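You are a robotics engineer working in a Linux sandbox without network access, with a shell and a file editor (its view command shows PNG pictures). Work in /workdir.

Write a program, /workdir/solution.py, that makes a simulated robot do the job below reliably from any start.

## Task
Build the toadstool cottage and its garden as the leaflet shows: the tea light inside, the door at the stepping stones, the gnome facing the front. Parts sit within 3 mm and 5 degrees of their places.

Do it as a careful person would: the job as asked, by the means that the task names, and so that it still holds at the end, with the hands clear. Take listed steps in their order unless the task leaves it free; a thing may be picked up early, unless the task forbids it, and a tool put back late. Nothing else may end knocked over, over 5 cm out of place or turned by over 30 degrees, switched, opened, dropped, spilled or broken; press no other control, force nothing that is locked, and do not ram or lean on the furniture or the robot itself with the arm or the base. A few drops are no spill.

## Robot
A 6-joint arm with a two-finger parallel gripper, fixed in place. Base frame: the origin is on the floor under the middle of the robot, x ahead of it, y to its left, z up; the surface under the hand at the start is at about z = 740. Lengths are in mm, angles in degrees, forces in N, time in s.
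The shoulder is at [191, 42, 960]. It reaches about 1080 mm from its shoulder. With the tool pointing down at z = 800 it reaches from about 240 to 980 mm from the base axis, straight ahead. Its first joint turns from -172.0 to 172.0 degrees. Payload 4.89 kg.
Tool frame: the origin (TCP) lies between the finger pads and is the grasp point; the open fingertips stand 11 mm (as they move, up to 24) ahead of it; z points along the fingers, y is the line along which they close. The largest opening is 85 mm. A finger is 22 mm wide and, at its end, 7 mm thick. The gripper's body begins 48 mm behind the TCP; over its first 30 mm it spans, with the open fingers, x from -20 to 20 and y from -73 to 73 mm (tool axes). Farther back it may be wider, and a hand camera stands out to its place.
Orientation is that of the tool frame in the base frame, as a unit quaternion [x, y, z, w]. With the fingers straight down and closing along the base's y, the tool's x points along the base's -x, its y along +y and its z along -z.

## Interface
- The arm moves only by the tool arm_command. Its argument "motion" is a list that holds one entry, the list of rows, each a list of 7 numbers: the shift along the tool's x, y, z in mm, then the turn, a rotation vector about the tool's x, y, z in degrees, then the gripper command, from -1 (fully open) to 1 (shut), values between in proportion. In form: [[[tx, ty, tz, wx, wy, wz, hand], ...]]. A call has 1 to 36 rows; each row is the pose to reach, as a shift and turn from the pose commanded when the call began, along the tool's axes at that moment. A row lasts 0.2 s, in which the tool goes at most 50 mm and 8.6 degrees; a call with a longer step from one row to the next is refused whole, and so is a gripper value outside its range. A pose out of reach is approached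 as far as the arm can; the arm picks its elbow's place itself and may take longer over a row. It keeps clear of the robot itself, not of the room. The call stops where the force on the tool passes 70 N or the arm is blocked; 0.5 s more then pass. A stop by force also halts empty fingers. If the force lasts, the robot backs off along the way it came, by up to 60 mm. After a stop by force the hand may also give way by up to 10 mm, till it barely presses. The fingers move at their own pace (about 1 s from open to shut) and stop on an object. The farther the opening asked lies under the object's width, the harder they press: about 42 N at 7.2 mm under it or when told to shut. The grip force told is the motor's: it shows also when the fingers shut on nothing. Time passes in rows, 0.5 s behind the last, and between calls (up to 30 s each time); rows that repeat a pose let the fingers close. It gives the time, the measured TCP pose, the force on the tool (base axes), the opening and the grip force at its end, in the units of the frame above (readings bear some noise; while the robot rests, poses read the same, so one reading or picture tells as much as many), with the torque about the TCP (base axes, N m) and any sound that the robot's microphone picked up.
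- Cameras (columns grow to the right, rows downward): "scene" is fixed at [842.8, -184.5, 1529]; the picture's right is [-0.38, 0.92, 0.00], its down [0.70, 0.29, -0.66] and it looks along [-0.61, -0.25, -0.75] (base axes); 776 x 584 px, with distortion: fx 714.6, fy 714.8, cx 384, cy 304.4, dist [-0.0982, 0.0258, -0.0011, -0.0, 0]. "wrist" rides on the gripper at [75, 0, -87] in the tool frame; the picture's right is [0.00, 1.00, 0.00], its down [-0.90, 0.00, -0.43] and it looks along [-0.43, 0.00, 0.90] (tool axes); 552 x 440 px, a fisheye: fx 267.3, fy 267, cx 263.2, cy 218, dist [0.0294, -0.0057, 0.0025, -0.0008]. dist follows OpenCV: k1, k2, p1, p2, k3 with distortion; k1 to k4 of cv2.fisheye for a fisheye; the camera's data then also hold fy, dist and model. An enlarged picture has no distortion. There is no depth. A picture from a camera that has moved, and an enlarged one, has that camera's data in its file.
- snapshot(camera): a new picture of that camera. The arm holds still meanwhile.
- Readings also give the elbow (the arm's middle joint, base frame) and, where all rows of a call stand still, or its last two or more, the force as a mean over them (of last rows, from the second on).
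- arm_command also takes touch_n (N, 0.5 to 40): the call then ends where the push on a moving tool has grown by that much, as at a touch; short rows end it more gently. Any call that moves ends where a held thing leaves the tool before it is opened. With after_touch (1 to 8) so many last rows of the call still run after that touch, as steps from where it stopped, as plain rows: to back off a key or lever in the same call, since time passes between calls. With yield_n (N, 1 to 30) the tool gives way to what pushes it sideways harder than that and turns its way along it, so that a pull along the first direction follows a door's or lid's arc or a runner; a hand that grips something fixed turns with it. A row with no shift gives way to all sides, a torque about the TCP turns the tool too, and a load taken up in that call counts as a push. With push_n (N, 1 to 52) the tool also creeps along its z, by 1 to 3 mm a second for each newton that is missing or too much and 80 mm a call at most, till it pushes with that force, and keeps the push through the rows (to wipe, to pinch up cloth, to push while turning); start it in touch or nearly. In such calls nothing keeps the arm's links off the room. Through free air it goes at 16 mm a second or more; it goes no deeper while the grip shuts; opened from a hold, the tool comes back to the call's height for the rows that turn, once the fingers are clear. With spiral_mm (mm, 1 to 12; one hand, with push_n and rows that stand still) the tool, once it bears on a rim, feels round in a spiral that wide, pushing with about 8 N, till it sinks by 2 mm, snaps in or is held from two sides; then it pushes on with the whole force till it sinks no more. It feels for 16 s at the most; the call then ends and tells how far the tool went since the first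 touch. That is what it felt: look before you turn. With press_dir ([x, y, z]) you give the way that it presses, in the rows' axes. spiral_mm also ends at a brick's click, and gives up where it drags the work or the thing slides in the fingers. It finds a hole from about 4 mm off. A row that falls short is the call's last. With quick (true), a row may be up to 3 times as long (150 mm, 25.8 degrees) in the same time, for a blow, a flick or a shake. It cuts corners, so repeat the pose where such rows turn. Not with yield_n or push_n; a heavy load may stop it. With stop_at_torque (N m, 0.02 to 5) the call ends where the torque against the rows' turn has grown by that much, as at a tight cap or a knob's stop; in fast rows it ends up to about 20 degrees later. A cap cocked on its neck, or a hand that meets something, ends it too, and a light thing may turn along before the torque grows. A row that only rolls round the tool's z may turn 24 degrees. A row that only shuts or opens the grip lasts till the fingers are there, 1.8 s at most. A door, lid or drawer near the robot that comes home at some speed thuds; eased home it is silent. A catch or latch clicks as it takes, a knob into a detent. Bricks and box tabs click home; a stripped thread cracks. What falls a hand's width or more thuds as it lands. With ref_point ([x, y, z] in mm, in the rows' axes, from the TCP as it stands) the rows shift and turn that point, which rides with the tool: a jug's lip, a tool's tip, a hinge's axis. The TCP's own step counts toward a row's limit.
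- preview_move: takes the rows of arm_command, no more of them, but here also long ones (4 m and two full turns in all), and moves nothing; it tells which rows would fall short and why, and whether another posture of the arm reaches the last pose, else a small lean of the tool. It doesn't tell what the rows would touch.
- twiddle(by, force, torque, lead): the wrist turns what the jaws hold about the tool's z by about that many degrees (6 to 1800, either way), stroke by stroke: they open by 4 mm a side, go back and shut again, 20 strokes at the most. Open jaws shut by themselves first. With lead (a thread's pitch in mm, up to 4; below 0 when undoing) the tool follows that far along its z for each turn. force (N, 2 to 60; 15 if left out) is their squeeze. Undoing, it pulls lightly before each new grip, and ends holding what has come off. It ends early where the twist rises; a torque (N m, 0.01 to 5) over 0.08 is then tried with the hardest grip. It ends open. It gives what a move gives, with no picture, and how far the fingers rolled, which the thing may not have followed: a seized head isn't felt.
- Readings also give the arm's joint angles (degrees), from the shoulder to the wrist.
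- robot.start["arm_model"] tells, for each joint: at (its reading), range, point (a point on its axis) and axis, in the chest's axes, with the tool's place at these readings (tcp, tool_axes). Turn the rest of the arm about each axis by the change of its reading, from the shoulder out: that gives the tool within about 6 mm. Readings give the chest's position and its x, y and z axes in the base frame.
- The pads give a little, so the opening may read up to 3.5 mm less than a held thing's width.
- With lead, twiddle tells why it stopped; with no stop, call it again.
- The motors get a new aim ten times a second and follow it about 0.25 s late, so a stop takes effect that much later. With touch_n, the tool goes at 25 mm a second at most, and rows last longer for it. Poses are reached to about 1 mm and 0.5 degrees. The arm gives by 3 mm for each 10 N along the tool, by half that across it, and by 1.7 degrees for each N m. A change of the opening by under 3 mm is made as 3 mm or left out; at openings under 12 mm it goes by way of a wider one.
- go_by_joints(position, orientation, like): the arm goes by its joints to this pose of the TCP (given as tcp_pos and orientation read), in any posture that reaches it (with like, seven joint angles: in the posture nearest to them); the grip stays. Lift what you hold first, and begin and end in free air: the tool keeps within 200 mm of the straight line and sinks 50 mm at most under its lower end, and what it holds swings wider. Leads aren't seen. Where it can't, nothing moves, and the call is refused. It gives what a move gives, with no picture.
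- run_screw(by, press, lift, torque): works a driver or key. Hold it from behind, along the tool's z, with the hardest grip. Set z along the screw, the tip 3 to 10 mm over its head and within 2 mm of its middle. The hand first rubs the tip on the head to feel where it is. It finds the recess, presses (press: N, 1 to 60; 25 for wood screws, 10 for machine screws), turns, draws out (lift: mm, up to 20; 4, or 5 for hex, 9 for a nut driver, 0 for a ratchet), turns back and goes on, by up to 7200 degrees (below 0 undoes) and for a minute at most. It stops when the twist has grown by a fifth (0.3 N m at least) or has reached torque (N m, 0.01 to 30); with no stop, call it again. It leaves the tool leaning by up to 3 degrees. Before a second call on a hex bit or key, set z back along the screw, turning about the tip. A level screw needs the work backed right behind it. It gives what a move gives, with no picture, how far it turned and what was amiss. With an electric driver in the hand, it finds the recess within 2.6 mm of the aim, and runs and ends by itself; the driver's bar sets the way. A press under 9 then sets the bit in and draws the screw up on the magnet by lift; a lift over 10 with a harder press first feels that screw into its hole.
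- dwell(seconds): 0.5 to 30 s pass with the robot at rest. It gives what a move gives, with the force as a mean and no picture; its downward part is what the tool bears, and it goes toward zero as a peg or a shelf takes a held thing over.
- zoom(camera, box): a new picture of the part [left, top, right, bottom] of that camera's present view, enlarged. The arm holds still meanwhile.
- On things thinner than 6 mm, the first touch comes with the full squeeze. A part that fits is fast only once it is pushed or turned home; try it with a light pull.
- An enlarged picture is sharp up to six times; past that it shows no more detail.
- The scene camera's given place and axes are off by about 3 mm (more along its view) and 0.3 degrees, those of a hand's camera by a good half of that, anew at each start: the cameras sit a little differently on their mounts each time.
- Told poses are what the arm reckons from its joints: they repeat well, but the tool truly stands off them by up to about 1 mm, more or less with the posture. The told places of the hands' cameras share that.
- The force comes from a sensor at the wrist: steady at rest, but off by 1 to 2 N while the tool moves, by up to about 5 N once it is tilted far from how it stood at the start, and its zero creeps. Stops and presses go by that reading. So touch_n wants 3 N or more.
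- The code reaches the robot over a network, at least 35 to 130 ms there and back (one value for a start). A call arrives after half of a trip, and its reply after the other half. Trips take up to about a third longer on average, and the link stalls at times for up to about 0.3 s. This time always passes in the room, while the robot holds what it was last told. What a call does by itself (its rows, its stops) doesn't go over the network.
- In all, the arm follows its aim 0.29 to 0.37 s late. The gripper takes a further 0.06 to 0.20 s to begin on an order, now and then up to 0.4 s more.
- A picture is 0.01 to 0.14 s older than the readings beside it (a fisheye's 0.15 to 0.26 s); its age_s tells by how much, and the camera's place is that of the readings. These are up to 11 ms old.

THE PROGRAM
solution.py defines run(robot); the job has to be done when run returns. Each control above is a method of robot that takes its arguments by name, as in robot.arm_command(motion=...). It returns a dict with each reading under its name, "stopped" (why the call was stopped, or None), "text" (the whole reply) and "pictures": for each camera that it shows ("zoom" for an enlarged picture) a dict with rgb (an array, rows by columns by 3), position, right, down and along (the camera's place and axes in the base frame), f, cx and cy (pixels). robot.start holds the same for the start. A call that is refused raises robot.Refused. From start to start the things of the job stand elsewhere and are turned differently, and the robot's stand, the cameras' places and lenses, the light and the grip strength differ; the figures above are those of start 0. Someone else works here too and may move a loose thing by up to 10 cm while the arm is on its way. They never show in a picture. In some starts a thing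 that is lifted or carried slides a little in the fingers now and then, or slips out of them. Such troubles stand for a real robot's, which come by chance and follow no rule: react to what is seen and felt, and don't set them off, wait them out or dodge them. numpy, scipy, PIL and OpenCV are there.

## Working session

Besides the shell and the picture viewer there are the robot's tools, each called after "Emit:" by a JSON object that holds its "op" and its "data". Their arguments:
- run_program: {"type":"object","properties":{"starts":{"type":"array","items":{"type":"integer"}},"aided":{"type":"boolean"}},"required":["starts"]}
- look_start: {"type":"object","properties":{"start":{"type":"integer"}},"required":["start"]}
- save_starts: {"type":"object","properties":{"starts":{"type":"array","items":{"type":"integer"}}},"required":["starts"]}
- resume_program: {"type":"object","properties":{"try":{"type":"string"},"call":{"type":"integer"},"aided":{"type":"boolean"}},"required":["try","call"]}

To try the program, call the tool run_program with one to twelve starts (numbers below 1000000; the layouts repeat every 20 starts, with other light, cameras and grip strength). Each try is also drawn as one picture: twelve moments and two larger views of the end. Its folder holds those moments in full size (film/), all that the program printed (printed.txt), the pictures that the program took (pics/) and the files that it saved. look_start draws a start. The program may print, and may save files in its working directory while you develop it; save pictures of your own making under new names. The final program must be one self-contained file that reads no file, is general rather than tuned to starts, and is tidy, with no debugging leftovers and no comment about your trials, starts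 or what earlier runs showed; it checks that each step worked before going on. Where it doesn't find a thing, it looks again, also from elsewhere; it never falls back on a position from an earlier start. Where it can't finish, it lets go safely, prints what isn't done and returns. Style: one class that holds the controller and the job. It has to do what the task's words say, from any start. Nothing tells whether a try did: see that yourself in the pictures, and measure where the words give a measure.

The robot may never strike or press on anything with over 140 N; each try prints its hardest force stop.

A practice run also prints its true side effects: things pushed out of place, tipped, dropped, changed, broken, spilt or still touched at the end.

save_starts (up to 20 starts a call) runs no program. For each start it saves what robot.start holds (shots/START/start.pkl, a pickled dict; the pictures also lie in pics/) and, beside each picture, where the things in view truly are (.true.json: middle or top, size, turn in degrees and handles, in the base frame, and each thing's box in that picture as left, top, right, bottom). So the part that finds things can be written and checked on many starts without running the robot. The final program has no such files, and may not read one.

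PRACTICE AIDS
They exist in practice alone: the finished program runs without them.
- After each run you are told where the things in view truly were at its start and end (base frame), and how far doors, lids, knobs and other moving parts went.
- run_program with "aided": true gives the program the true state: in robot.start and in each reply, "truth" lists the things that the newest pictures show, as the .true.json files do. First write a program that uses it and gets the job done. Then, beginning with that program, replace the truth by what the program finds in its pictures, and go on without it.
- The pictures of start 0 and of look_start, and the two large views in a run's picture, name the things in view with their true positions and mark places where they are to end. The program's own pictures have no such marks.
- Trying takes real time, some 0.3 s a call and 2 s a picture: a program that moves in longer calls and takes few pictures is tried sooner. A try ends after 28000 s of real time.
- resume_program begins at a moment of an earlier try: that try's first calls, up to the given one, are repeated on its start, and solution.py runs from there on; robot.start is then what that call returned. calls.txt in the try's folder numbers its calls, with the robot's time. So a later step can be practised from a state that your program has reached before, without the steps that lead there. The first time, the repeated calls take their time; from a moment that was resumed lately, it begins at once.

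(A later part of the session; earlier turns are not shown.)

```bash
cd /workdir; sed -n 903,1480p solution.py
```

```text
def clearance(others, own, floor, hand, grip, lifts):
    """The room that the hand has at a piece and at heights above it; others and own are point clouds."""
    opened = hand_boxes(grip.opening)
    swept = np.vstack([opened, hand_boxes(grip.width)[4:]])
    if lean(hand) > STEEPEST or abs(wrist_turn(hand)) > WRIST_RANGE - 3 or lowest(swept, hand) < floor + 1:
        return 0.0
    poses = [raised(hand, z) for z in lifts]
    room = gap(own, opened, poses)
    if room < 1.5:
        return 0.0
    near = (others[:, 2] > floor + 0.5) & (np.abs(others[:, :2] - hand[:2, 3]).max(1) < 130 + 3 * lean(hand))
    return min(room + 2, gap(others[near], swept, poses))


def between(A, B, pace, turn=8.0):
    """Poses from A (left out) to B, at most pace mm apart, turning the way that the wrist's range allows."""
    ends = []
    for T in (A, B):
        yaw, pitch, roll = Rotation.from_matrix(T[:3, :3]).as_euler("ZYX", degrees=True)
        rough = neutral_yaw(T[:3, 3]) + wrist_turn(T)
        ends.append(np.r_[T[:3, 3], rough + wrap(yaw - rough), pitch, roll])
    change = ends[1] - ends[0]
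    swing = np.linalg.norm(change[3:5]) + abs(change[5])
    count = int(max(1, np.ceil(np.linalg.norm(change[:3]) / pace), np.ceil(swing / turn)))
    return [pose(*(ends[0] + change * k / count)) for k in range(1, count + 1)]


def through(poses, pace, turn=8.0):
    return [T for A, B in zip(poses, poses[1:]) for T in between(A, B, pace, turn)]


def alike(kind, T):
    """The poses in which the piece looks as it does at T."""
    count = kind.turns or 24
    return [T @ pose(yaw=360 * k / count) for k in range(count)]


def deviation(kind, A, B):
    """By how many mm and degrees two poses of a piece differ."""
    shift = np.linalg.norm(apply(A, kind.shape.middle) - apply(B, kind.shape.middle))
    turn = min(angle_between(T, B) for T in alike(kind, A)) if kind.turns else lean(inverse(A) @ B)
    return shift, turn


def rests_from(kind, T):
    """The ways in which the piece can lie, in the order of the tilt that takes it there from T."""
    nearness = lambda U: U[2, :3] @ T[2, :3]
    return sorted((max(alike(kind, rest), key=nearness) for rest in kind.lying), key=nearness, reverse=True)


def grips(kind, T, floor):
    """The ways to hold a piece that rests at T, the best first.  Each has the hand's pose in the piece's frame."""
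    found = []
    for p in kind.pinches:
        lines = range(p.direction - p.play, p.direction + max(p.play, 1), 15)
        if p.play and lean(T) > 10:
            lines = [np.degrees(np.arctan2(T[2, 1], T[2, 0]))]
        for line, side, pitch, room in itertools.product(lines, (0, 180), range(-180, 180, 15), (14, 7, 4)):
            opening = min(OPEN, p.width + room)
            deepest = p.axes @ pose(yaw=line + side, pitch=pitch) @ pose(z=finger_reach(p.width) - p.bite)
            if lean(T @ deepest) > STEEPEST:
                continue
            fingers = np.vstack([hand_boxes(p.width)[4:], hand_boxes(opening)[4:]])
            off_floor = max(0, floor + 1.2 - lowest(fingers, T @ deepest)) / (T @ deepest)[2, 2]
            askew = p.bias * (wrap(2 * (line - p.direction)) / 60) ** 2
            for less in range(0, 13, 3):
                hand = deepest @ pose(z=off_floor + less)
                if lowest(fingers, T @ hand) < apply(T, p.at)[2] - p.least:
                    found.append(Record(cost=p.cost + abs(pitch) / 15 + less / 2 + (14 / room) ** 2 / 3 + askew,
                                        hand=hand, at=p.at, width=p.width, opening=opening,
                                        narrowest=p.width * (0.35 if kind.soft else 1) - 3.5))
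    return sorted(found, key=lambda grip: grip.cost)


def rough_grips(kind, T, floor):
    """Ways to take a fallen piece from straight above, by whatever of it lies between the fingers.

    The piece may turn as the fingers close, so these grips serve only to fetch it out of a tight spot.
    """
    cloud, centre, found = apply(T, kind.shape.cloud), apply(T, kind.shape.skin[:, :3].mean(0)), []
    tips = max(floor + 1.5, centre[2] - 8)
    for yaw, aside, room in itertools.product(range(0, 360, 15), (0, -3, 3, -6, 6), (12, 5)):
        axes = pose(*centre[:2], tips, yaw) @ pose(x=aside)
        x, y, z = apply(inverse(axes), cloud).T
        span = y[(np.abs(x) < 12) & (z > -1)]
        if len(span) and np.ptp(span) + room <= OPEN:
            width = float(np.ptp(span))
            middle = inverse(T) @ axes @ pose(y=span.min() + width / 2)
            found.append(Record(cost=width / 8 + abs(aside) / 2 + 12 / room, hand=middle @ pose(z=finger_reach(0)),
                                at=apply(middle, (0, 0, 7)), width=width, opening=width + room, narrowest=4.5))
    return sorted(found, key=lambda grip: grip.cost)


def ring(count, stride=1):
    """Level directions all round; the stride (prime to the count) mixes their order."""
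    angles = np.arange(count) * stride * 2 * np.pi / count
    return np.c_[np.cos(angles), np.sin(angles), 0 * angles]


# -------------------------------------------------------------------------------------------- the job

SEEN = 0.45
SURE = 0.68
TRIES = 10
SEARCHES = 2
OFFSETS = np.vstack([np.zeros(3), 0.8 * ring(6), 1.6 * ring(12, 7), 2.8 * ring(12, 7)])


class CottageBuilder:
    """Controls the arm and builds the cottage.  A step that goes wrong raises RuntimeError."""

    def __init__(self, robot):
        self.robot = robot
        self.note(robot.start)
        self.opening = OPEN
        self.lens = robot.start["pictures"]["wrist"]
        self.mount = inverse(self.hand) @ camera_pose(self.lens)
        self.mount_error = np.eye(4)
        self.told_offset = np.zeros(3)
        self.cast = np.array([0, 0, 4.4])
        self.kinds = make_kinds()
        self.steps = make_steps()
        self.plate_shape = body(plate_solids())
        self.plate = self.board = self.leaflet = None
        self.floor = TABLE_HEIGHT + BOARD_THICKNESS
        self.fixtures = []
        self.slots = []
        self.first_views = []
        self.pieces = [Record(kind=self.kinds[step.name], at=None, last=None, maybe=[], refuted=[], missed=[],
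                              dragged=[], put_off=False) for step in self.steps]
        self.held = None
        self.plate_in_doubt = False
        self.vain_searches = 0

    def run(self):
        try:
            self.find_plate()
            self.find_kit()
            for step in self.steps:
                self.carry_out(step)
        except (RuntimeError, self.robot.Refused) as trouble:
            print("Stopped:", trouble)
        self.withdraw()
        missing = [step.name for step in self.steps if step.piece is None]
        print("Not done: " + ", ".join(missing) if missing else "The cottage and its garden are built.")

    # ---- the arm

    def note(self, reading):
        self.reading = reading
        tool = np.eye(4)
        tool[:3, :3] = Rotation.from_quat(reading["orientation"]).as_matrix()
        tool[:3, 3] = reading["tcp_pos"]
        self.hand = tool @ TOOL

    def rows(self, path):
        """The poses as rows of a command; the turns run on past half a circle without a jump."""
        rows, turn = [], np.zeros(3)
        for T in path:
            step = inverse(self.hand @ TOOL) @ T @ TOOL
            short = Rotation.from_matrix(step[:3, :3]).as_rotvec(degrees=True)
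            turn = min(short, short - 360 * unit(short), key=lambda v: np.linalg.norm(v - turn))
            rows.append([*step[:3, 3].tolist(), *turn.tolist(), 1 - 2 * self.opening / OPEN])
        return [rows]

    def follow(self, path, **options):
        """Runs through the poses; tells whether the arm went all the way without a stop."""
        while path:
            count = next((k for k, T in enumerate(path) if k == 36 or angle_between(self.hand, T) > 165), len(path))
            self.note(self.robot.arm_command(motion=self.rows(path[:count]), **options))
            if self.held and self.reading["width"] < self.held.width - 2.5:
                self.note_slip()
            if self.reading["stopped"] or distance(self.hand, path[count - 1]) > 6:
                return False
            path = path[count:]
        return True

    def note_slip(self):
        """The fingers have closed further: they hold nothing now, or a thinner part of the piece."""
        self.note(self.robot.dwell(seconds=1))
        piece = self.held.piece
        piece.last = self.hand
        self.held.width = self.reading["width"]
        if self.held.width < 4:
            self.held = None
        raise RuntimeError(f"the {piece.kind.name} slipped in the fingers")

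    def move(self, goal):
        for _ in range(3):
            if self.follow(between(self.hand, goal, 30 if self.held else 42)):
                return
            if self.reading["stopped"] and "left the tool" not in self.reading["stopped"]:
                break
        raise RuntimeError("the arm did not get through")

    def settle(self, goal):
        """Takes out the last fraction of a millimetre that the joints' friction leaves."""
        self.move(goal)
        for _ in range(4):
            error = goal[:3, 3] - self.hand[:3, 3]
            if np.linalg.norm(error[:2]) < 0.25:
                break
            self.follow([shifted(self.hand, 0.7 * error)] * 2)

    def feel_down(self, level, force, slow=()):
        """Lowers the TCP to that level or to a touch, slowly near the levels given; tells if nothing touched."""
        heights = [self.hand[2, 3]]
        while heights[-1] > level:
            near = any(abs(heights[-1] - z) < 4.5 for z in slow)
            heights.append(max(level, heights[-1] - (1 if near else 3)))
        free = self.follow([raised(self.hand, z - heights[0]) for z in heights[1:]], touch_n=force)
        pressed = self.hand[2, 3] - level
        if not self.reading["stopped"] and pressed > 1.5:
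            self.follow([raised(self.hand, pressed)])
            return False
        return free

    def set_fingers(self, opening):
        if opening != self.opening:
            self.opening = opening
            self.follow([self.hand] * 3)

    def in_reach(self, *poses):
        path = through(poses, 60, 30)
        path = [path[k] for k in thinned(path, 36)]
        if max(abs(wrist_turn(T)) for T in poses[1:]) > WRIST_RANGE:
            return False
        try:
            return "every row is in reach" in self.robot.preview_move(motion=self.rows(path))["text"]
        except self.robot.Refused:
            return False

    def outline(self):
        """Boxes round the hand and what it holds."""
        if not self.held:
            return np.vstack([hand_boxes(self.opening), hand_boxes(self.reading["width"])])
        cloud = apply(self.held.pose, self.held.piece.kind.shape.cloud)
        return np.vstack([hand_boxes(self.held.width), [np.c_[cloud.min(0), cloud.max(0)]]])

    def route(self, goal, *beyond):
        """Corners of a clear way to the goal (up, across, down), or None.

        Near the limits of the arm's reach the way up or down slants toward the middle of its range.
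        """
        boxes, cloud, ends = self.outline(), self.obstacles(), (self.hand, goal)
        height = max(T[2, 3] for T in ends)
        if np.linalg.norm((goal - self.hand)[:2, 3]) > 40:
            height = max(height, *(self.floor + 95 + T[2, 3] - lowest(boxes, T) for T in ends))
        ways = [unit(T[:2, 3]) * np.sign(600 - np.hypot(*T[:2, 3])) for T in ends]
        for asides in sorted(itertools.product((0, 40, 110), repeat=2), key=sum):
            for level in height + np.arange(0, 240, 20):
                tops = [shifted(T, (*aside * way, level - T[2, 3])) for T, aside, way in zip(ends, asides, ways)]
                if gap(cloud, boxes, through(tops, 20, 12)) > 11:
                    clear = all(gap(cloud, boxes, between(T, top, 12)) > min(11, 0.8 * gap(cloud, boxes, [T]))
                                for T, top, aside in zip(ends, tops, asides) if aside)
                    if clear and self.in_reach(self.hand, *tops, goal, *beyond):
                        return [*tops, goal]
                    break
        return None

    def travel(self, goal, way=None):
        way = way or self.route(goal)
        if way is None:
            raise RuntimeError("there is no clear way for the hand")
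        for corner in way:
            if distance(self.hand, corner) > 2 or angle_between(self.hand, corner) > 1:
                self.move(corner)

    # ---- what is known of the table

    def built(self):
        return [step.piece for step in self.steps if step.piece]

    def loose(self):
        return [p for p in self.pieces if all(p is not q for q in self.built())]

    def bodies(self, but=None):
        """All known things with their poses, apart from one piece, or from the base plate and what it bears."""
        left_out = self.built() if but is self.plate_shape else [but]
        pieces = [(p.kind.shape, p.at) for p in self.pieces if p.at is not None and all(p is not q for q in left_out)]
        return [(shape, T) for shape, T in self.fixtures if shape is not but] + pieces

    def obstacles(self, but=None):
        return np.vstack([np.zeros((1, 3)), *(apply(T, shape.cloud) for shape, T in self.bodies(but))])

    def level_under(self, point):
        """The height of the table, board, plate or rack under a point."""
        levels = [self.floor - BOARD_THICKNESS]
        for shape, T in self.fixtures:
            top = T[2, 3] + shape.cloud[:, 2].max()
            if share_inside(np.array([[*point[:2], top - 1]]), [(shape, T)]):
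                levels.append(top)
        return max(levels)

    def seats(self, kind):
        """The slots and places in which a piece of that kind can stand."""
        places = [self.plate @ step.place for step in self.steps if step.name == kind.name]
        return places + [T for name, T in self.slots if name == kind.name or name in kind.slots]

    def stances(self, kind, T, eye):
        """The upright poses that a piece may really have which the eye sees near T."""
        for seat in self.seats(kind):
            if distance(seat, T) < 25 and kind.turns > 1 and kind.slots:
                yield min(alike(kind, seat), key=lambda U: angle_between(U, T))
            elif distance(seat, T) < 25:
                yield pose(*seat[:3, 3], heading(T))
        sight = apply(T, kind.shape.middle) - eye
        for level in {self.level_under(T[:3, 3] + shift) for shift in grid(14, 14)}:
            if abs(level - T[2, 3]) < 25:
                middle = eye + sight * (level + kind.shape.middle[2] - eye[2]) / sight[2]
                yield pose(*middle[:2], level, heading(T)) @ pose(*-kind.shape.middle[:2])
                if abs(level - T[2, 3]) > 4:
                    yield pose(*T[:2, 3], level, heading(T))

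    def free_spots(self, piece):
        """Poses on the board or the lawn, well apart, with much room round them and well within the arm's reach."""
        cloud, radius, rated, best = self.obstacles(piece), piece.kind.shape.radius, [], []
< truncated lines 318-324 >
...ed, key=lambda item: -item[0]):
            if len(best) < 3 and all(np.linalg.norm(spot - other) > 45 for other in best):
                best.append(spot)
        return [pose(*spot) for spot in best]

    def put_aside(self, piece, T):
        """The pose T, shifted onto each of the free spots."""
        return [spot @ grounded(piece.kind.shape, T) for spot in self.free_spots(piece)]

    # ---- the camera

    def photograph(self, point, radius):
        """An enlarged picture of what lies within the radius of a point."""
        local = apply(inverse(self.hand @ self.mount), point)
        half = radius * self.lens["f"] / np.linalg.norm(local)
        middle = through_lens(self.lens, local)
        height, width = self.lens["rgb"].shape[:2]
        part = np.clip([*(middle - half), *(middle + half)], 0, [width, height] * 2).astype(int).tolist()
        picture = self.robot.zoom(camera="wrist", box=part)["pictures"]["zoom"]
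        told = shifted(camera_pose(picture), -self.told_offset)
        view = make_view(picture, told @ self.mount_error, self.cast)
        view.hand = told @ inverse(self.mount)
        view.fingers = body([solid(box(*b), "dark", 12) for b in hand_boxes(self.reading["width"])[1:]])
        return view

    def viewpoint(self, point, yaw, slant, span, pitch=0):
        """The hand's pose from which the camera sees the point that far off, at that slant to the fingers."""
        sight = span * np.array([np.sin(np.radians(slant)), 0, -np.cos(np.radians(slant))])
        return pose(*point, yaw, pitch) @ pose(*(-sight - self.mount[:3, 3]))

    def look_from(self, viewpoints, point, radius):
        """A picture from the first of the viewpoints that the hand can get to, or None."""
        self.opening = OPEN
        cloud, boxes = self.obstacles(), hand_boxes(OPEN)
        for T in viewpoints:
            if abs(wrist_turn(T)) < WRIST_RANGE and gap(cloud, boxes, [T]) > 14 and self.in_reach(self.hand, T):
                way = self.route(T)
                if way:
                    self.travel(T, way)
                    self.follow([self.hand])
                    return self.photograph(point, radius)
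        return None

    def survey(self, points):
        """Wide pictures of the ground round each point."""
        views = []
        for point in points:
            yaw = neutral_yaw(point)
            choices = [self.viewpoint(point, yaw + turn, 12, 290, pitch)
                       for pitch in (0, 15, 30) for turn in (0, -70, 70, -140, 140)]
            views.append(self.look_from(choices, point, 125))
        return [view for view in views if view]

    def look_closely(self, piece, T, earlier):
        """A picture from the side that shows most of the piece, other than the sides of earlier views."""
        shape, others = piece.kind.shape, self.bodies(piece)
        point, choices = apply(T, shape.middle), []
        for yaw, (slant, pitch) in itertools.product(range(0, 360, 30), ((24, 0), (41, 0), (15, 25))):
            hand = self.viewpoint(point, yaw, slant, 170 + shape.radius, pitch)
            eye = (hand @ self.mount)[:3, 3]
            ease = 1 - abs(wrist_turn(hand) - wrist_turn(self.hand)) / 600 - pitch / 60
            fresh = all(unit(eye - point) @ unit(view.camera[:3, 3] - point) < 0.88 for view in earlier)
            choices.append(Record(hand=hand, shown=len(visible_edges(shape, T, eye, others)), ease=ease * fresh))
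        least = 0.35 * max(choice.shown for choice in choices) * bool(earlier)
        choices.sort(key=lambda choice: -choice.shown * choice.ease)
        return self.look_from([c.hand for c in choices if c.ease and c.shown > least], point, shape.radius + 14)

    def screen(self, views, but=None):
        """Tells the views what else is known to stand in them."""
        for view in views:
            view.others = self.bodies(but) + ([(view.fingers, view.hand)] if view.hand is not None else [])
        return views

    # ---- finding things

    def candidates(self, area, thing, rests, count, piece=None):
        """Rated poses of a thing in a chart, the best first, apart from places that are taken."""
        shape, step = thing.shape, max(3.0, np.degrees(6 / thing.shape.radius))
        cue, others, found = getattr(thing, "cue", shape), self.bodies(piece), []
        earlier, loose = area.earlier.views if area.earlier else [], piece is not None
        self.screen(area.views + earlier, piece)
        for upright, poses in itertools.groupby(rests, lambda T: lean(T) < 1):
            span = 360 if not upright else 360 / thing.turns if thing.turns else step
            guesses = sweep(area, cue, list(poses), np.linspace(0, span, int(np.ceil(span / step)), endpoint=False))
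            free = (T for T in itertools.islice(guesses, 12 * count)
                    if share_inside(apply(raised(T, 2 * loose), cue.cloud[thinned(cue.cloud, 80)]), others) < 0.35)
            for T in itertools.islice(free, count):
                views = showing(area.views, shape, T)
                if views:
                    turns = (0, -step / 2, step / 2, 180) if thing.turns or not upright else (0,)
                    turned = [turned_about(T, apply(T, shape.middle), turn) for turn in turns]
                    T = best_near(views, shape, turned, grid(7.5, 1.5), 1.0, 100)[1]
                    spread = (3, 3, 4 * loose, *[0 if upright else 8] * 2, 4 * (len(turns) > 1))
                    T = refine(views, shape, T, spread, reaches=(4, 3, 1.5, 1))
                    found.append((rating(views, shape, T) - staleness(earlier, shape, T), T))
                    if found[-1][0] > SURE:
                        return found[-1:]
        return sorted(found, key=lambda item: -item[0])

    def find_fixture(self, area, thing, level):
        found = self.candidates(area, thing, [pose(z=level)], 6)
        return found[0][1] if found and found[0][0] > 0.4 else None

    def find_square(self, views, shape, guesses):
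        """The pose of a large thing that stands square to the plate, near one of the guesses, or None."""
        merit, T = best_near(self.screen(views), shape, guesses, grid(120, 4), 2.5, 150)
        return refine(views, shape, T, (4, 4, 0, 0, 0, 0.5), reaches=(5, 3, 2)) if merit > 0.15 else None

    def find_plate(self):
        """Finds the base plate, feels its height and calibrates the hand's camera on its holes."""
        level = self.floor + PLATE_THICKNESS
        picture = self.robot.start["pictures"]["scene"]
        scene = make_view(picture, camera_pose(picture))
        area = chart([scene], [self.hand[:3, 3]], 800)
        tint = sample(scene.tint, project(scene, np.dstack([area.ground, np.full(area.ground.shape[:2], level)])))
        green = np.uint8((tint[..., 0] < -0.25) & (tint[..., 1] < -0.4))
        green = cv2.morphologyEx(green, cv2.MORPH_OPEN, np.ones((7, 7)))
        count, labels, sizes, _ = cv2.connectedComponentsWithStats(green)
        if count < 2:
            raise RuntimeError("the base plate is not to be seen")
        lawn = labels == 1 + np.argmax(sizes[1:, cv2.CC_STAT_AREA])
        scene.tint -= np.median(tint[lawn], 0) - np.float32(COLOURS["lawn"][:3])
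        middle = np.r_[area.ground[lawn].mean(0), level]
        views = self.survey([middle])
        guess = self.find_fixture(chart(views, [middle], 180), Record(shape=self.plate_shape, turns=1), level)
        if guess is None:
            raise RuntimeError("the base plate is not to be seen")
        sides = [guess @ pose(z=-PLATE_THICKNESS, yaw=a) @ pose(y=-180) for a in range(0, 360, 90)]
        self.leaflet = self.find_square([scene, *views], make_leaflet(), sides)
        if self.leaflet is not None:
            self.fixtures.append((make_leaflet(), self.leaflet))
        self.plate = raised(guess, self.feel_level(apply(guess, (-80, 0, 0))) - level)
        self.floor = self.plate[2, 3] - PLATE_THICKNESS
        self.fixtures.append((self.plate_shape, self.plate))
        self.calibrate()

    def feel_level(self, point):
        above = pose(*point, neutral_yaw(point)) @ pose(z=finger_reach(0))
        self.opening = 0.0
        self.travel(raised(above, 12))
        if self.feel_down(above[2, 3] - 12, 3, above[2, 3] + np.arange(-8, 9, 8)):
            raise RuntimeError("the base plate is not to be felt")
        level = self.hand[2, 3] - finger_reach(0)
        self.move(raised(self.hand, 40))
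        return level

    def calibrate(self):
        """Finds how the camera really sits on the hand, from pictures of the plate's holes from all sides."""
        views, hands = [], []
        for turn, u, pitch in ((-90, -105, 0), (-90, 0, 20), (0, 0, 0), (0, -105, -15), (90, 0, 0), (90, -105, 20)):
            point = apply(self.plate, (u, 15, 0))
            view = self.look_from([self.viewpoint(point, neutral_yaw(point) + turn, 12, 200, pitch)], point, 72)
            if view:
                views.append(view)
                hands.append(self.hand)
        if len(views) < 4:
            raise RuntimeError("the camera cannot get round the base plate")
        terms = np.vstack([np.c_[T[:3, :3], np.eye(3)] for T in hands])
        misses = np.concatenate([(view.camera - T @ self.mount)[:3, 3] for view, T in zip(views, hands)])
        on_hand, self.told_offset = np.linalg.solve(terms.T @ terms + 0.005 * np.eye(6), terms.T @ misses).reshape(2, 3)
        self.mount = shifted(self.mount, on_hand)
        told = [shifted(view.camera, -self.told_offset) for view in views]
        for view, camera in zip(views, told):
            view.camera = camera
        seen = [best_near([view], self.plate_shape, [self.plate], grid(18, 1), 0.7, 200)[1] for view in views]
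        terms = np.vstack([np.c_[np.eye(2), -camera[:2, :3]] for camera in told])
        misses = np.concatenate([(T - self.plate)[:2, 3] for T in seen])
        rough = np.linalg.solve(terms.T @ terms + np.diag([0, 0, 0.01, 0.01, 1]), terms.T @ misses)
        plate, error = shifted(self.plate, (*rough[:2], 0)), pose(*rough[2:])
        v = fit_edges(views, body(plate_holes()),
                      lambda v: [inverse(camera @ error @ nudge(v[6:])) @ plate @ nudge(v[:6]) for camera in told],
                      (10, 10, 0, 0, 0, 2, 3, 3, 4, 0.3, 0.3, 0.3), (3, 3, 2, 1, 0.7, 0.5))
        self.plate[:] = plate @ nudge(v[:6])
        self.mount_error = error @ nudge(v[6:])
        tints = []
        for view, camera in zip(views, told):
            view.camera = camera @ self.mount_error
            points, colours = visible_skin(self.plate_shape, self.plate, view.camera[:3, 3])
            pixels = project(view, apply(self.plate, points[colours == "lawn"]))
            tints.append(sample(view.tint, pixels[in_picture(view, pixels), None])[:, 0])
        self.cast = self.cast + np.median(np.vstack(tints), 0) - COLOURS["lawn"][:3]
        if np.median([rating([view], self.plate_shape, self.plate) for view in views]) < SEEN:
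            raise RuntimeError("the holes of the base plate are not clear")

    def assembly(self):
        """The base plate and what is built on it, as one body."""
        parts = [placed(s, inverse(self.plate) @ p.at) for p in self.built() for s in p.kind.shape.solids]
        return body(self.plate_shape.solids + parts)

    def move_assembly(self, T):
        for piece in self.built():
            piece.at = T @ inverse(self.plate) @ piece.at
        self.plate[:] = T

    def watch_plate(self, point):
        """Follows small shifts of the base plate, from a picture taken past the held piece."""
        view, whole = self.screen([self.photograph(point, 105)], self.plate_shape)[0], self.assembly()
        view.others.append((self.held.piece.kind.shape, view.hand @ self.held.pose))
        sums = lambda T: slide(view, template(whole, T, view.camera[:3, 3], view.others, 400), np.zeros((1, 3)), 0.5)
        T = refine([view], whole, self.plate, (1, 1, 0, 0, 0, 0.4), reaches=(3, 2, 1.2, 0.7))
        edges, share = sums(T)[:2, 0]
        if share > 0.1 and edges < 0.25 * share:
            raise RuntimeError("the base plate is no longer where it was")
        if share > 0.1 and edges > 1.02 * sums(self.plate)[0, 0]:
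            self.move_assembly(T)

    def find_plate_again(self):
        whole = self.assembly()
        points = apply(self.plate, [(-130, 40, 0), (30, 40, 0), (-50, 90, 0)])
        area = chart(self.survey(points), points, 220)
        T = self.plate
        if rating(self.screen(area.views, self.plate_shape), whole, T) < SEEN:
            found = self.candidates(area, Record(shape=whole, turns=1), [pose(z=T[2, 3])], 4, self.plate_shape)
            if not found or found[0][0] < 0.3:
                raise RuntimeError("the base plate is not to be seen")
            T = pose(*found[0][1][:2, 3], T[2, 3], heading(found[0][1]))
        self.move_assembly(refine(area.views, whole, T, (2, 2, 0, 0, 0, 1), reaches=(3, 2, 1.2, 0.7)))

    def kit_points(self, spread=1.0):
        """Points round the base plate from which wide pictures show the whole kit."""
        spots = [(260, 10), (260, 200), (90, 200), (-80, 200), (-240, 190), (-240, 20), (-80, 30), (90, 30)]
        return apply(self.plate, [(spread * u - 50, spread * v, -10) for u, v in spots])

    def find_kit(self):
        """Finds the board, the racks and the pieces, as far as they show in one survey."""
        self.first_views = self.survey(self.kit_points())
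        middle = raised(self.plate, -PLATE_THICKNESS)
        board = self.find_square(self.first_views, make_board(), [middle, middle @ pose(yaw=90)])
        self.board = middle if board is None else board
        area = self.kit_chart(self.first_views, self.kit_points())
        for rack in make_racks(self.kinds):
            T = self.find_fixture(area, rack, self.floor)
            if T is not None:
                self.fixtures.append((rack.bare, T))
                self.slots += [(name, T @ slot) for name, slot in rack.slots]
        self.fixtures.append((make_board(), self.board))
        for name, T in self.slots:
            piece = next(p for p in self.pieces if p.kind.name == name and p.at is None)
            if self.evidence(piece, area.views, T) > 0.4:
                piece.at = T
        self.take_stock(area)
        self.blank_known(self.first_views)

    def blank_known(self, views):
        """Blanks out the known pieces and the mouths of the slots in the views."""
        clouds = [apply(p.at, p.kind.shape.cloud) for p in self.pieces if p.at is not None]
        for name, T in self.slots:
            cloud = self.kinds[name].shape.cloud
            clouds += [apply(T, cloud[cloud[:, 2] < PEG])] * bool(self.kinds[name].slots)
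        for view in views:
            blank_out(view, clouds)

    def evidence(self, piece, views, T):
        """How well the wide views show the piece at T."""
        views = self.screen(showing(views, piece.kind.shape, T), piece)
```

```bash
cd /workdir; sed -n 1480,1990p solution.py
```

```text
        views = self.screen(showing(views, piece.kind.shape, T), piece)
        return best_near(views, piece.kind.shape, [T], grid(1.5, 0.75), 0.35, 200)[0] if views else 0.0

    def take_stock(self, area):
        """Looks in a chart for the loose pieces whose places are unknown, or no longer hold them."""
        for kind in self.kinds.values():
            for piece in self.loose():
                if piece.kind is kind and (piece.at is None or self.evidence(piece, area.views, piece.at) < 0.2):
                    piece.last = piece.at
                    piece.at, *piece.maybe = self.whereabouts(piece, area)[:3] or [piece.at]

    def kit_chart(self, views, points, earlier=()):
        """A chart in which the board's rim does not show, and in which finds count the less, the farther they
        lie off the board; none counts behind the leaflet."""
        corners = np.c_[CORNERS * BOARD_HALF, np.zeros(4)]
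        rim = [apply(self.board, [a, b, a - (0, 0, BOARD_THICKNESS), b - (0, 0, BOARD_THICKNESS)])
               for k in range(4) for a, b in itertools.pairwise(np.linspace(corners[k - 1], corners[k], 9))]
        for view in views:
            blank_out(view, rim)
        area = chart(views, points, 170, earlier)
        ground = np.dstack([area.ground, area.wanted])
        off_board = (np.abs(apply(inverse(self.board), ground)[..., :2]) - BOARD_HALF).max(-1)
        area.wanted = np.interp(off_board, (30, 100), (1, 0.5)) * ~self.behind_leaflet(ground)
        return area

    def whereabouts(self, piece, area):
        """Where the piece may be in a chart, the likeliest pose first."""
        def trust(spots):
            return 0.8 ** sum(np.linalg.norm(spots - T[:2, 3], axis=-1) < 20 for T in piece.refuted)

        kind, others = piece.kind, self.bodies(piece)
        area = Record(**{**vars(area), "wanted": area.wanted * trust(area.ground)})
        found = [(self.evidence(piece, area.views, T), T) for T in self.seats(kind)
                 if all(distance(T, U) > 4 for shape, U in others if shape is not self.plate_shape)]
        if area.earlier:
            self.blank_known(area.views)
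        for rests, levels, count in (([np.eye(4)], (0,), 3), ([np.eye(4), *kind.lying], (-BOARD_THICKNESS, 0, 15), 10),
                                     (kind.leaning, (0, 15), 10)):
            if max((merit for merit, _ in found), default=0) < 0.6:
                rests = [raised(T, self.floor + level) for T in rests for level in levels]
                found += self.candidates(area, kind, rests, count, piece)
        poses = []
        for merit, T in sorted(found, key=lambda item: -item[0] * trust(item[1][:2, 3])):
            if merit > 0.3 and all(deviation(kind, T, U)[0] > 10 for U in poses):
                poses.append(T)
        return poses

    def fit(self, piece, views, T, reach):
        """The piece's pose near T, and how well it suits the views."""
        kind, shape = piece.kind, piece.kind.shape
        spin = 6 * bool(kind.turns)

        def freely(near):
            near = refine(views, shape, near, (2, 2, 2.5, 3, 3, spin), near @ pose(*shape.middle), (3, 2, 1.2, 0.7))
            return rating(views, shape, near), near

        self.screen(views, piece)
        if reach:
            T = best_near(views, shape, [T], grid(reach, 1.0), 0.7)[1]
            if kind.turns == 1 or kind.turns and lean(T) > 10:
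                turned = [T @ pose(yaw=a) for a in range(0, 360 // kind.turns, 15)]
                T = best_near(views, shape, turned, grid(1, 1), 0.5, 250, 5 if kind.turns == 1 else 1)[1]
        choices, tried = [freely(T)], []
        for near in (T, choices[0][1]):
            for upright in self.stances(kind, near, views[0].camera[:3, 3]) if lean(near) < 20 else ():
                if all(distance(upright, U) > 1 or angle_between(upright, U) > 2 for U in tried):
                    tried.append(upright)
                    upright = refine(views, shape, upright, (1.5, 1.5, 0, 0, 0, spin), reaches=(2, 1.2, 0.6))
                    choices.append((rating(views, shape, upright) + (0.05 if len(views) > 1 else 0.12), upright))
        if reach and len(views) > 1 and max(merit for merit, _ in choices) < 0.66:
            middle = T @ pose(*shape.middle)
            tilted = [middle @ nudge((0, 0, 0, a, b, 0)) @ inverse(middle) @ T for a, b, _ in grid(24, 12)]
            shifts = np.vstack([grid(8, 2) + (0, 0, z) for z in range(-10, 11, 2)])
            choices.append(freely(best_near(views, shape, tilted, shifts, 1.0)[1]))
        T = max(choices, key=lambda choice: choice[0])[1]
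        return T, rating(views, shape, T)

    def behind_leaflet(self, points):
        """Which of the points lie under or behind the sloping leaflet, where no piece can get to."""
        if self.leaflet is None:
            return np.zeros(np.shape(points)[:-1], bool)
        u, v, _ = np.moveaxis(apply(inverse(self.leaflet), points), -1, 0)
        return (np.abs(u) < LEAFLET_HALF + 5) & (v < 5)

    def seated(self, piece, T):
        return lean(T) < 10 and any(distance(seat, T) < 4 for seat in self.seats(piece.kind))

    def doubt(self, piece, T):
        """What a pose loses in merit because it lies within something else, or because nothing bears it."""
        shape = piece.kind.shape
        cloud, centre = apply(T, shape.cloud), apply(T, shape.skin[:, :3].mean(0))
        pieces = [(p.kind.shape, p.at) for p in self.pieces if p is not piece and p.at is not None]
        if share_inside(cloud, pieces) > 0.4 or self.behind_leaflet(centre):
            return 1.0
        if self.seated(piece, T):
            return 0.0
        sunk = share_inside(cloud + (0, 0, 3), self.fixtures)
        if sunk > 0.3 and lean(T) > 20:
            return 1.0
        touching = (KDTree(self.obstacles(piece)).query(cloud)[0] < 5) | (cloud[:, 2] < self.floor + 4)
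        reaches = (cloud[touching] - centre) @ ring(12).T
        return 0.15 * (sunk > 0.1 or reaches.max(0, initial=-99).min() < -8)

    def other_rests(self, piece, views, T):
        """Poses near T that the close views suggest, on whatever there is to bear the piece."""
        kind, middle = piece.kind, apply(T, piece.kind.shape.middle)
        levels = {self.level_under(middle + shift) for shift in grid(30, 15)}
        area = chart(views, [middle], kind.shape.radius + 60)
        area.wanted = np.linalg.norm(area.ground - middle[:2], axis=-1) < kind.shape.radius + 20
        found = self.candidates(area, kind, [raised(U, z) for U in (np.eye(4), *kind.lying) for z in levels], 2, piece)
        if max((merit for merit, _ in found), default=0) < 0.55:
            cloud = self.obstacles(piece)
            near = np.linalg.norm(cloud[:, :2] - middle[:2], axis=1) < kind.shape.radius
            heights = np.arange(min(levels), cloud[near, 2].max(initial=self.floor) + 6, 12)
            found += self.candidates(area, kind, [raised(U, z) for U in kind.leaning for z in heights], 2, piece)
        return [U for _, U in sorted(found, key=lambda item: -item[0])[:2]]

    def observe(self, piece, T, reach):
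        """Looks closely for the piece near T; gives its pose, how well that suits the views, and the views."""
        views, merit = [], 0
        while len(views) < (3 if piece.kind.turns == 1 or lean(T) > 10 else 2):
            view = self.look_closely(piece, T, views)
            if view is None:
                break
            views.append(view)
            T, merit = self.fit(piece, views, T, reach if len(views) == 1 else min(reach, 3))
            if merit < 0.15:
                break
        return Record(at=T, merit=merit, views=views)

    def inspect(self, piece, guess, earlier):
        """Observes the piece near a guess, and weighs that against the other ways in which it may lie there."""
        seen = self.observe(piece, guess, 8)
        fits, views = [(seen.at, seen.merit)], seen.views
        clear = 0.52 if self.seated(piece, seen.at) else 0.62 if lean(seen.at) < 1 else 0.7
        if len(views) > 1 and seen.merit > 0.2 and seen.merit - self.doubt(piece, seen.at) < clear:
            fits += [self.fit(piece, views, T, 2) for T in self.other_rests(piece, views, seen.at)]
        sights = [Record(at=T, merit=merit - self.doubt(piece, T) - staleness(earlier, piece.kind.shape, T),
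                         views=views) for T, merit in fits]
        return max(sights, key=lambda sight: sight.merit + 0.04 * (lean(sight.at) < 1) + 0.02 * (sight.at is seen.at))

    def guesses(self, piece):
        """Yields lists of poses to look for the piece at: where it was, near there, then anywhere.

        With each list come the earlier views, if any, in which the piece cannot have been at those poses.
        """
        def round_about(points, earlier):
            return self.whereabouts(piece, self.kit_chart(self.survey(points), points, earlier))[:4], earlier

        if piece.at is not None:
            piece.last, piece.at = piece.at, None
            yield [piece.last, *piece.maybe], ()
        if piece.last is not None:
            yield round_about([(*piece.last[:2, 3] + d, self.floor) for d in CORNERS * 45], self.first_views)
            yield round_about(self.kit_points(), self.first_views)
        for spread in (1.4, 0.9):
            yield round_about(self.kit_points(spread), ())

    def locate(self, piece):
        """Makes sure where the piece is, searching for it if need be.  Gives the close views of it.

        Where grips have failed, the piece must show more clearly before the search ends.
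        """
        best = Record(worth=0, at=None)
        for poses, earlier in self.guesses(piece):
            for T in poses:
                sight = self.inspect(piece, T, earlier)
                sight.worth = sight.merit - 0.05 * min(2, sum(distance(hand, sight.at) < 70 for hand in piece.missed))
                if sight.merit > SEEN and sight.worth > best.worth:
                    best = sight
                if sight.merit < SEEN and T is not piece.last:
                    piece.refuted.append(T)
                if best.worth > 0.6:
                    break
            if best.worth > SEEN:
                break
        self.vain_searches = self.vain_searches + 1 if best.at is None else 0
        if best.at is None:
            raise RuntimeError(f"the {piece.kind.name} is not to be found")
        piece.at, piece.maybe, piece.refuted = best.at, [], []
        return best.views

    # ---- handling pieces

    def plan(self, piece, start, places, ways=grips):
        """The best grip with which the piece can be taken at the start and set down at one of the places, or None."""
        kind, others = piece.kind, self.obstacles(piece)
        floors = {id(T): self.level_under(apply(T, kind.shape.middle)) for T in (start, *places)}
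        known = {}

        def room(hand, T, grip, lifts):
            key = (grip.opening, *(hand[:3].round(2).ravel() + 0.0))
            if key not in known:
                known[key] = clearance(others, apply(T, kind.shape.cloud), floors[id(T)], hand, grip, lifts)
            return known[key]

        plans = []
        for grip in ways(kind, start, floors[id(start)]):
            if len(plans) > 5 and grip.cost > sorted(plan.cost for plan in plans)[5]:
                break
            hand = start @ grip.hand
            ends = [T for T in places if lean(T @ grip.hand) <= STEEPEST]
            first = room(hand, start, grip, (0, 20, 45)) if ends else 0
            if first < 1.5:
                continue
            cost = grip.cost + 0.7 * max(0, 6 - first) + abs(wrist_turn(hand)) / 200 + lean(hand) / 40
            cost += 6 * sum(distance(hand, T) < 10 and angle_between(hand, T) < 20 for T in piece.missed)
            swings = [abs(wrist_turn(T @ grip.hand) - wrist_turn(hand)) for T in ends]
            for swing, T in sorted(zip(swings, ends), key=lambda item: item[0]):
                second = room(T @ grip.hand, T, grip, (0, 20, 45, 80))
                if second > 1.5:
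                    plans.append(Record(cost=cost + 0.7 * max(0, 6 - second) + swing / 200, grip=grip, place=T))
                if second > 6:
                    break
        for plan in sorted(plans, key=lambda plan: plan.cost)[:40]:
            hand, end = start @ plan.grip.hand, plan.place @ plan.grip.hand
            if self.in_reach(self.hand, raised(end, 90), end, raised(end, 90)) and self.route(raised(hand, 55), hand):
                return plan
        return None

    def pick(self, piece, grip, views):
        kind = piece.kind
        self.opening = OPEN
        self.travel(raised(piece.at @ grip.hand, 55))
        self.follow([self.hand])
        view = self.photograph(apply(piece.at, kind.shape.middle), kind.shape.radius + 10)
        T, _ = self.fit(piece, [*views, view], piece.at, 0)
        if rating([view], kind.shape, T) < 0.8 * SEEN:
            raise RuntimeError(f"the {kind.name} is no longer where it was")
        if not kind.turns:
            T = T @ pose(yaw=heading(inverse(T) @ piece.at))
        piece.at = T
        hand = T @ grip.hand
        self.set_fingers(grip.opening)
        above = apply(T, kind.shape.cloud)[:, 2].max() - lowest(hand_boxes(grip.opening), hand)
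        self.move(raised(hand, min(55, above + 8)))
        piece.missed.append(hand)
        touched = not self.feel_down(hand[2, 3] + 1, 5, (hand[2, 3],))
        if touched and self.hand[2, 3] > hand[2, 3] + 2.5:
            self.move(raised(hand, 55))
            raise RuntimeError(f"the fingers met something at the {kind.name}")
        if not touched:
            self.settle(hand)
        in_hand = inverse(self.hand) @ T
        width = self.close_fingers(kind)
        if not grip.narrowest < width < grip.width + 3.5:
            self.set_fingers(grip.opening)
            self.move(raised(hand, 55))
            raise RuntimeError(f"the fingers did not close on the {kind.name}")
        piece.missed.pop()
        in_hand[1, 3] -= apply(in_hand, grip.at)[1]
        self.held = Record(piece=piece, grip=grip, width=width, origin=T, first=in_hand, pose=in_hand)
        piece.at = None
        self.held.view = self.look_at_held()
        self.follow([raised(self.hand, z) for z in range(4, 25, 4)], touch_n=10)
        if self.reading["stopped"] and "left the tool" not in self.reading["stopped"]:
            self.feel_down(hand[2, 3], 4)
            piece.missed.append(hand)
            self.release()
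            raise RuntimeError(f"the {kind.name} is stuck")

    def close_fingers(self, kind):
        """Shuts the fingers, lets a soft piece finish giving way, and tells the opening."""
        self.set_fingers(0.0)
        if kind.soft:
            self.note(self.robot.dwell(seconds=2))
        return self.reading["width"]

    def look_at_held(self):
        shape = self.held.piece.kind.shape
        self.follow([self.hand])
        view = self.photograph(apply(self.hand @ self.held.first, shape.middle), min(shape.radius + 6, 60))
        return self.screen([view])[0]

    def track(self):
        """Looks whether the held piece has slid in the fingers; gives the picture."""
        held, view = self.held, self.look_at_held()
        now = slip(held.view, view, held.piece.kind.shape, held.first)
        if now is not None:
            held.pose = now
        return view

    def hover(self, place, depth):
        """Brings the held piece over a place and measures how it sits between the fingers."""
        held = self.held
        self.travel(raised(place @ inverse(held.pose), depth + 28))
        view = self.track()
        if not held.piece.kind.soft:
            T = view.hand @ held.pose
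            pivot = view.hand @ pose(*apply(held.pose, held.grip.at))
            change = inverse(T) @ refine([view], held.piece.kind.shape, T, (0, 1, 0, 1, 0, 0), pivot, (2, 1.5, 1, 0.6))
            held.first, held.pose = held.first @ change, held.pose @ change

    def height_over(self, place):
        return (self.hand @ self.held.pose - place)[2, 3]

    def insert(self, place, depth, offsets):
        """Lowers the held piece that deep into its place, feeling for the opening at the offsets; tells if it is in."""
        if not self.feel_down(self.hand[2, 3] - self.height_over(place) + depth + 6, 4):
            self.track()
        for offset in offsets:
            goal = shifted(place @ inverse(self.held.pose), offset)
            seat = goal[2, 3]
            self.settle(raised(goal, max(depth + 4, self.hand[2, 3] - seat)))
            for force, highest in ((4, depth), (8, depth - 2), (14, 0)):
                self.feel_down(seat - 3, force, (seat + depth, seat))
                if not 1.2 < self.height_over(place) < highest:
                    break
            felt = self.height_over(place)
            if felt > 1.2:
                self.track()
            if self.height_over(place) < min(2.5, depth / 2):
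                return True
            entered = depth - min(felt, self.height_over(place))
            self.move(raised(self.hand, 4 + (max(entered, -2) if entered > -3 else depth)))
        return False

    def release(self):
        held, self.held = self.held, None
        held.piece.at = self.hand @ held.pose
        self.set_fingers(held.grip.opening)
        self.move(raised(self.hand, 55))

    def set_down(self, place):
        """Puts the held piece down for the time being: at the place if it goes there, else on a free spot."""
        held = self.held
        for T in (place, *self.put_aside(held.piece, place)):
            if self.route(raised(T @ inverse(held.pose), PEG + 28), T @ inverse(held.pose)):
                in_slot = any(distance(slot, T) < 3 for _, slot in self.slots)
                self.hover(T, PEG)
                if self.insert(T, PEG, OFFSETS if in_slot else OFFSETS[:1]) or T is not place:
                    break
        else:
            self.feel_down(self.floor, 4)
        self.release()

    def goals(self, kind):
        """The poses in which a piece of that kind may end when its turn comes."""
        return alike(kind, self.place_of(next(s for s in self.steps if s.name == kind.name and not s.piece)))

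    def regrip(self, piece):
        """A plan that takes the piece to where it can be gripped anew, or None.

        It is stood up if possible, turned much like its goal; else it is laid down where there is room.
        """
        if not self.plan(piece, piece.at, [piece.at]):
            return None
        kind, others, spots, goals = piece.kind, self.bodies(piece), self.free_spots(piece), self.goals(piece.kind)
        slots = [T for name, T in self.slots if name in kind.slots and all(distance(T, U) > 8 for _, U in others)]
        yaws = range(0, 360, 360 // kind.turns if kind.slots and kind.turns > 1 else 30)
        stands = [T @ pose(yaw=yaw) for T in (slots if kind.slots else spots) for yaw in yaws]
        fresh = [T for T in stands if max(deviation(kind, T, piece.at)) > 20]
        for least, most in ((0, 35), (35, 95), (95, 181)):
            plan = self.plan(piece, piece.at, [T for T in fresh if least <= deviation(kind, T, goals[0])[1] < most])
            if plan:
                return plan
        rests = [*rests_from(kind, piece.at)[:3], grounded(kind.shape, piece.at)]
        for rest, spot, yaw in itertools.product(rests, spots, range(0, 360, 45)):
            place = spot @ pose(yaw=yaw) @ rest
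            plan = self.plan(piece, piece.at, [place])
            if plan and self.plan(piece, place, [*goals, *stands]):
                return plan
        return None

    def detour(self, piece):
        """A plan to grip the piece anew or, failing that, to fetch it out of a tight spot anyhow; or None."""
        plan = self.regrip(piece)
        if plan is None and lean(piece.at) > 45:
            return self.plan(piece, piece.at, self.put_aside(piece, piece.at), rough_grips)
        return plan

    def blocker(self, piece):
        """The loose piece that is most in the way of gripping this one, or None."""
        everything = self.pieces
        others = [p for p in self.loose() if p is not piece and p.at is not None]
        self.pieces = [*self.built(), piece]
        plan = self.plan(piece, piece.at, self.goals(piece.kind)) or self.detour(piece)
        self.pieces = everything
        if plan is None or not others:
            return None
        boxes, poses = hand_boxes(plan.grip.opening), [raised(piece.at @ plan.grip.hand, z) for z in (0, 20, 45)]
        gaps = [gap(apply(p.at, p.kind.shape.cloud), boxes, poses) for p in others]
        return others[np.argmin(gaps)] if min(gaps) < 4 else None

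    def drag(self, piece):
        """Draws a lying piece toward free ground under the shut fingertips; tells whether there was a way to."""
        cloud, others = apply(piece.at, piece.kind.shape.cloud), self.obstacles(piece)
        others = others[others[:, 2] > cloud[:, 2].min() + 3]
        tree, some = KDTree(others[:, :2]), cloud[thinned(cloud, 100), :2]
        room = lambda shift: np.sqrt(np.minimum(tree.query(some + shift[:2])[0], 25)).mean()
        ways = [way for way in grid(40, 5) if np.all(np.diff([room(way * k / 4) for k in range(5)]) > -0.02)]
        way = max(ways, key=lambda way: room(way) - np.linalg.norm(way) / 200)
        in_vain = any(distance(piece.at, T) < 4 for T in piece.dragged)
        if in_vain or lean(piece.at) < 45 or room(way) < room(0 * way) + 0.1:
            return False
        piece.dragged.append(piece.at)
        middle = apply(piece.at, piece.kind.shape.middle)
        tops = cloud[np.argsort(np.linalg.norm(cloud[:, :2] - middle[:2], axis=1))[:len(cloud) // 8]]
        top = tops[tops[:, 2] > tops[:, 2].max() - 1].mean(0)
        self.opening = 0.0
        for ahead, turn in itertools.product((0, 4), (0, 30, -30, 60, -60, 90, -90, 120, -120, 150, -150)):
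            hand = pose(*top + ahead * unit(way), neutral_yaw(top) + turn) @ pose(z=finger_reach(0))
            if gap(others, hand_boxes(0), [hand, raised(hand, 20), raised(hand, 45), shifted(hand, way)]) > 1.5:
                self.travel(raised(hand, 45))
                self.feel_down(hand[2, 3] - 4, 3, (hand[2, 3],))
                pressed = raised(self.hand, -1.5)
                self.follow([pressed, *between(pressed, shifted(pressed, way), 4)], touch_n=14)
                piece.at = shifted(piece.at, 0.7 * (self.hand - pressed)[:3, 3] * (1, 1, 0))
                self.move(raised(self.hand, 55))
                return True
        return False

    def make_way(self, piece, views):
        """Where a piece cannot go straight to its place: sets it down anew, frees it, or moves what is in the way."""
        self.take_stock(self.kit_chart(self.survey(self.kit_points()), self.kit_points()))
        plan = self.detour(piece)
        if plan is None:
            if self.drag(piece):
                return
            name, piece = piece.kind.name, self.blocker(piece)
            if piece:
                views = self.locate(piece)
                plan = self.detour(piece)
            if plan is None:
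                raise RuntimeError(f"there is no room to grip the {name}")
        self.pick(piece, plan.grip, views)
        self.set_down(plan.place)

    def withdraw(self):
        """Lets go of what is held and takes the hand well away from the work."""
        try:
            if self.held:
                self.set_down(self.held.origin)
            self.opening = OPEN
            point = self.hand[:3, 3] if self.plate is None else apply(self.plate, (-50, 130, 230))
            self.travel(pose(*point, neutral_yaw(point)))
        except (RuntimeError, self.robot.Refused) as trouble:
            print("While withdrawing:", trouble)

    # ---- the steps

    def place_of(self, step):
        """Where the step's piece belongs, given how the pieces that bear it really stand."""
        place = self.plate @ step.place
        if step.hosts and all(host.piece for host in step.hosts):
            top = (0, 0, step.hosts[0].piece.kind.shape.cloud[:, 2].max())
            real = np.array([apply(host.piece.at, top) for host in step.hosts]) @ [1, 1j, 0]
            drawn = np.array([apply(self.plate @ host.place, top) for host in step.hosts]) @ [1, 1j, 0]
            shift = np.mean(real - drawn)
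            turn = np.angle(np.sum((real - real.mean()) * np.conj(drawn - drawn.mean())), deg=True)
            place = shifted(place @ pose(yaw=turn), (shift.real, shift.imag, 0))
        return place

    def sits(self, piece, place):
        """Whether the piece stands at the place; the turn of the woolly smoke puff shows only roughly."""
        shift, turn = deviation(piece.kind, piece.at, place)
        return shift < 2.5 and lean(piece.at) < 4 and turn < (20 if piece.kind.name == "smoke puff" else 3.2)

    def place(self, piece, step):
        """One attempt at a step; tells whether the piece is seen in its place afterward."""
        views = self.locate(piece)
        place = self.place_of(step)
        if self.sits(piece, place):
            return True
        plan = self.plan(piece, piece.at, alike(piece.kind, place))
        if plan is None:
            others = [p for p in self.loose() if p.kind is piece.kind and p is not piece and not p.put_off]
            piece.put_off = bool(others) and distance(piece.at, place) > piece.kind.shape.radius + 60
            if not piece.put_off:
                self.make_way(piece, views)
            return False
        self.pick(piece, plan.grip, views)
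        self.hover(plan.place, step.depth)
        self.plate_in_doubt = True
        self.watch_plate(apply(self.plate, (*step.place[:2, 3], 0)))
        place = self.place_of(step) @ inverse(place) @ plan.place
        if not self.insert(place, step.depth, OFFSETS):
            raise RuntimeError(f"the {step.name} does not go in")
        self.release()
        sight = self.observe(piece, place, 0)
        piece.at = sight.at if sight.merit > SEEN else place
        if not (sight.merit > SEEN and self.sits(piece, place)):
            raise RuntimeError(f"the {step.name} does not sit right")
        self.plate_in_doubt = False
        return True

    def carry_out(self, step):
        for _ in range(TRIES):
            try:
                if self.held:
                    self.set_down(self.held.origin)
                if self.plate_in_doubt:
                    self.find_plate_again()
                    self.plate_in_doubt = False
                piece = min((p for p in self.loose() if p.kind.name == step.name),
                            key=lambda p: (p.put_off, 0 if p.at is None else distance(p.at, self.plate)))
                if self.place(piece, step):
                    step.piece = piece
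                    return
            except RuntimeError as trouble:
                if self.vain_searches == SEARCHES:
                    raise
                print(f"Trying again: {trouble}.")
        raise RuntimeError(f"the {step.name} could not be put in place")


def run(robot):
    CottageBuilder(robot).run()
```

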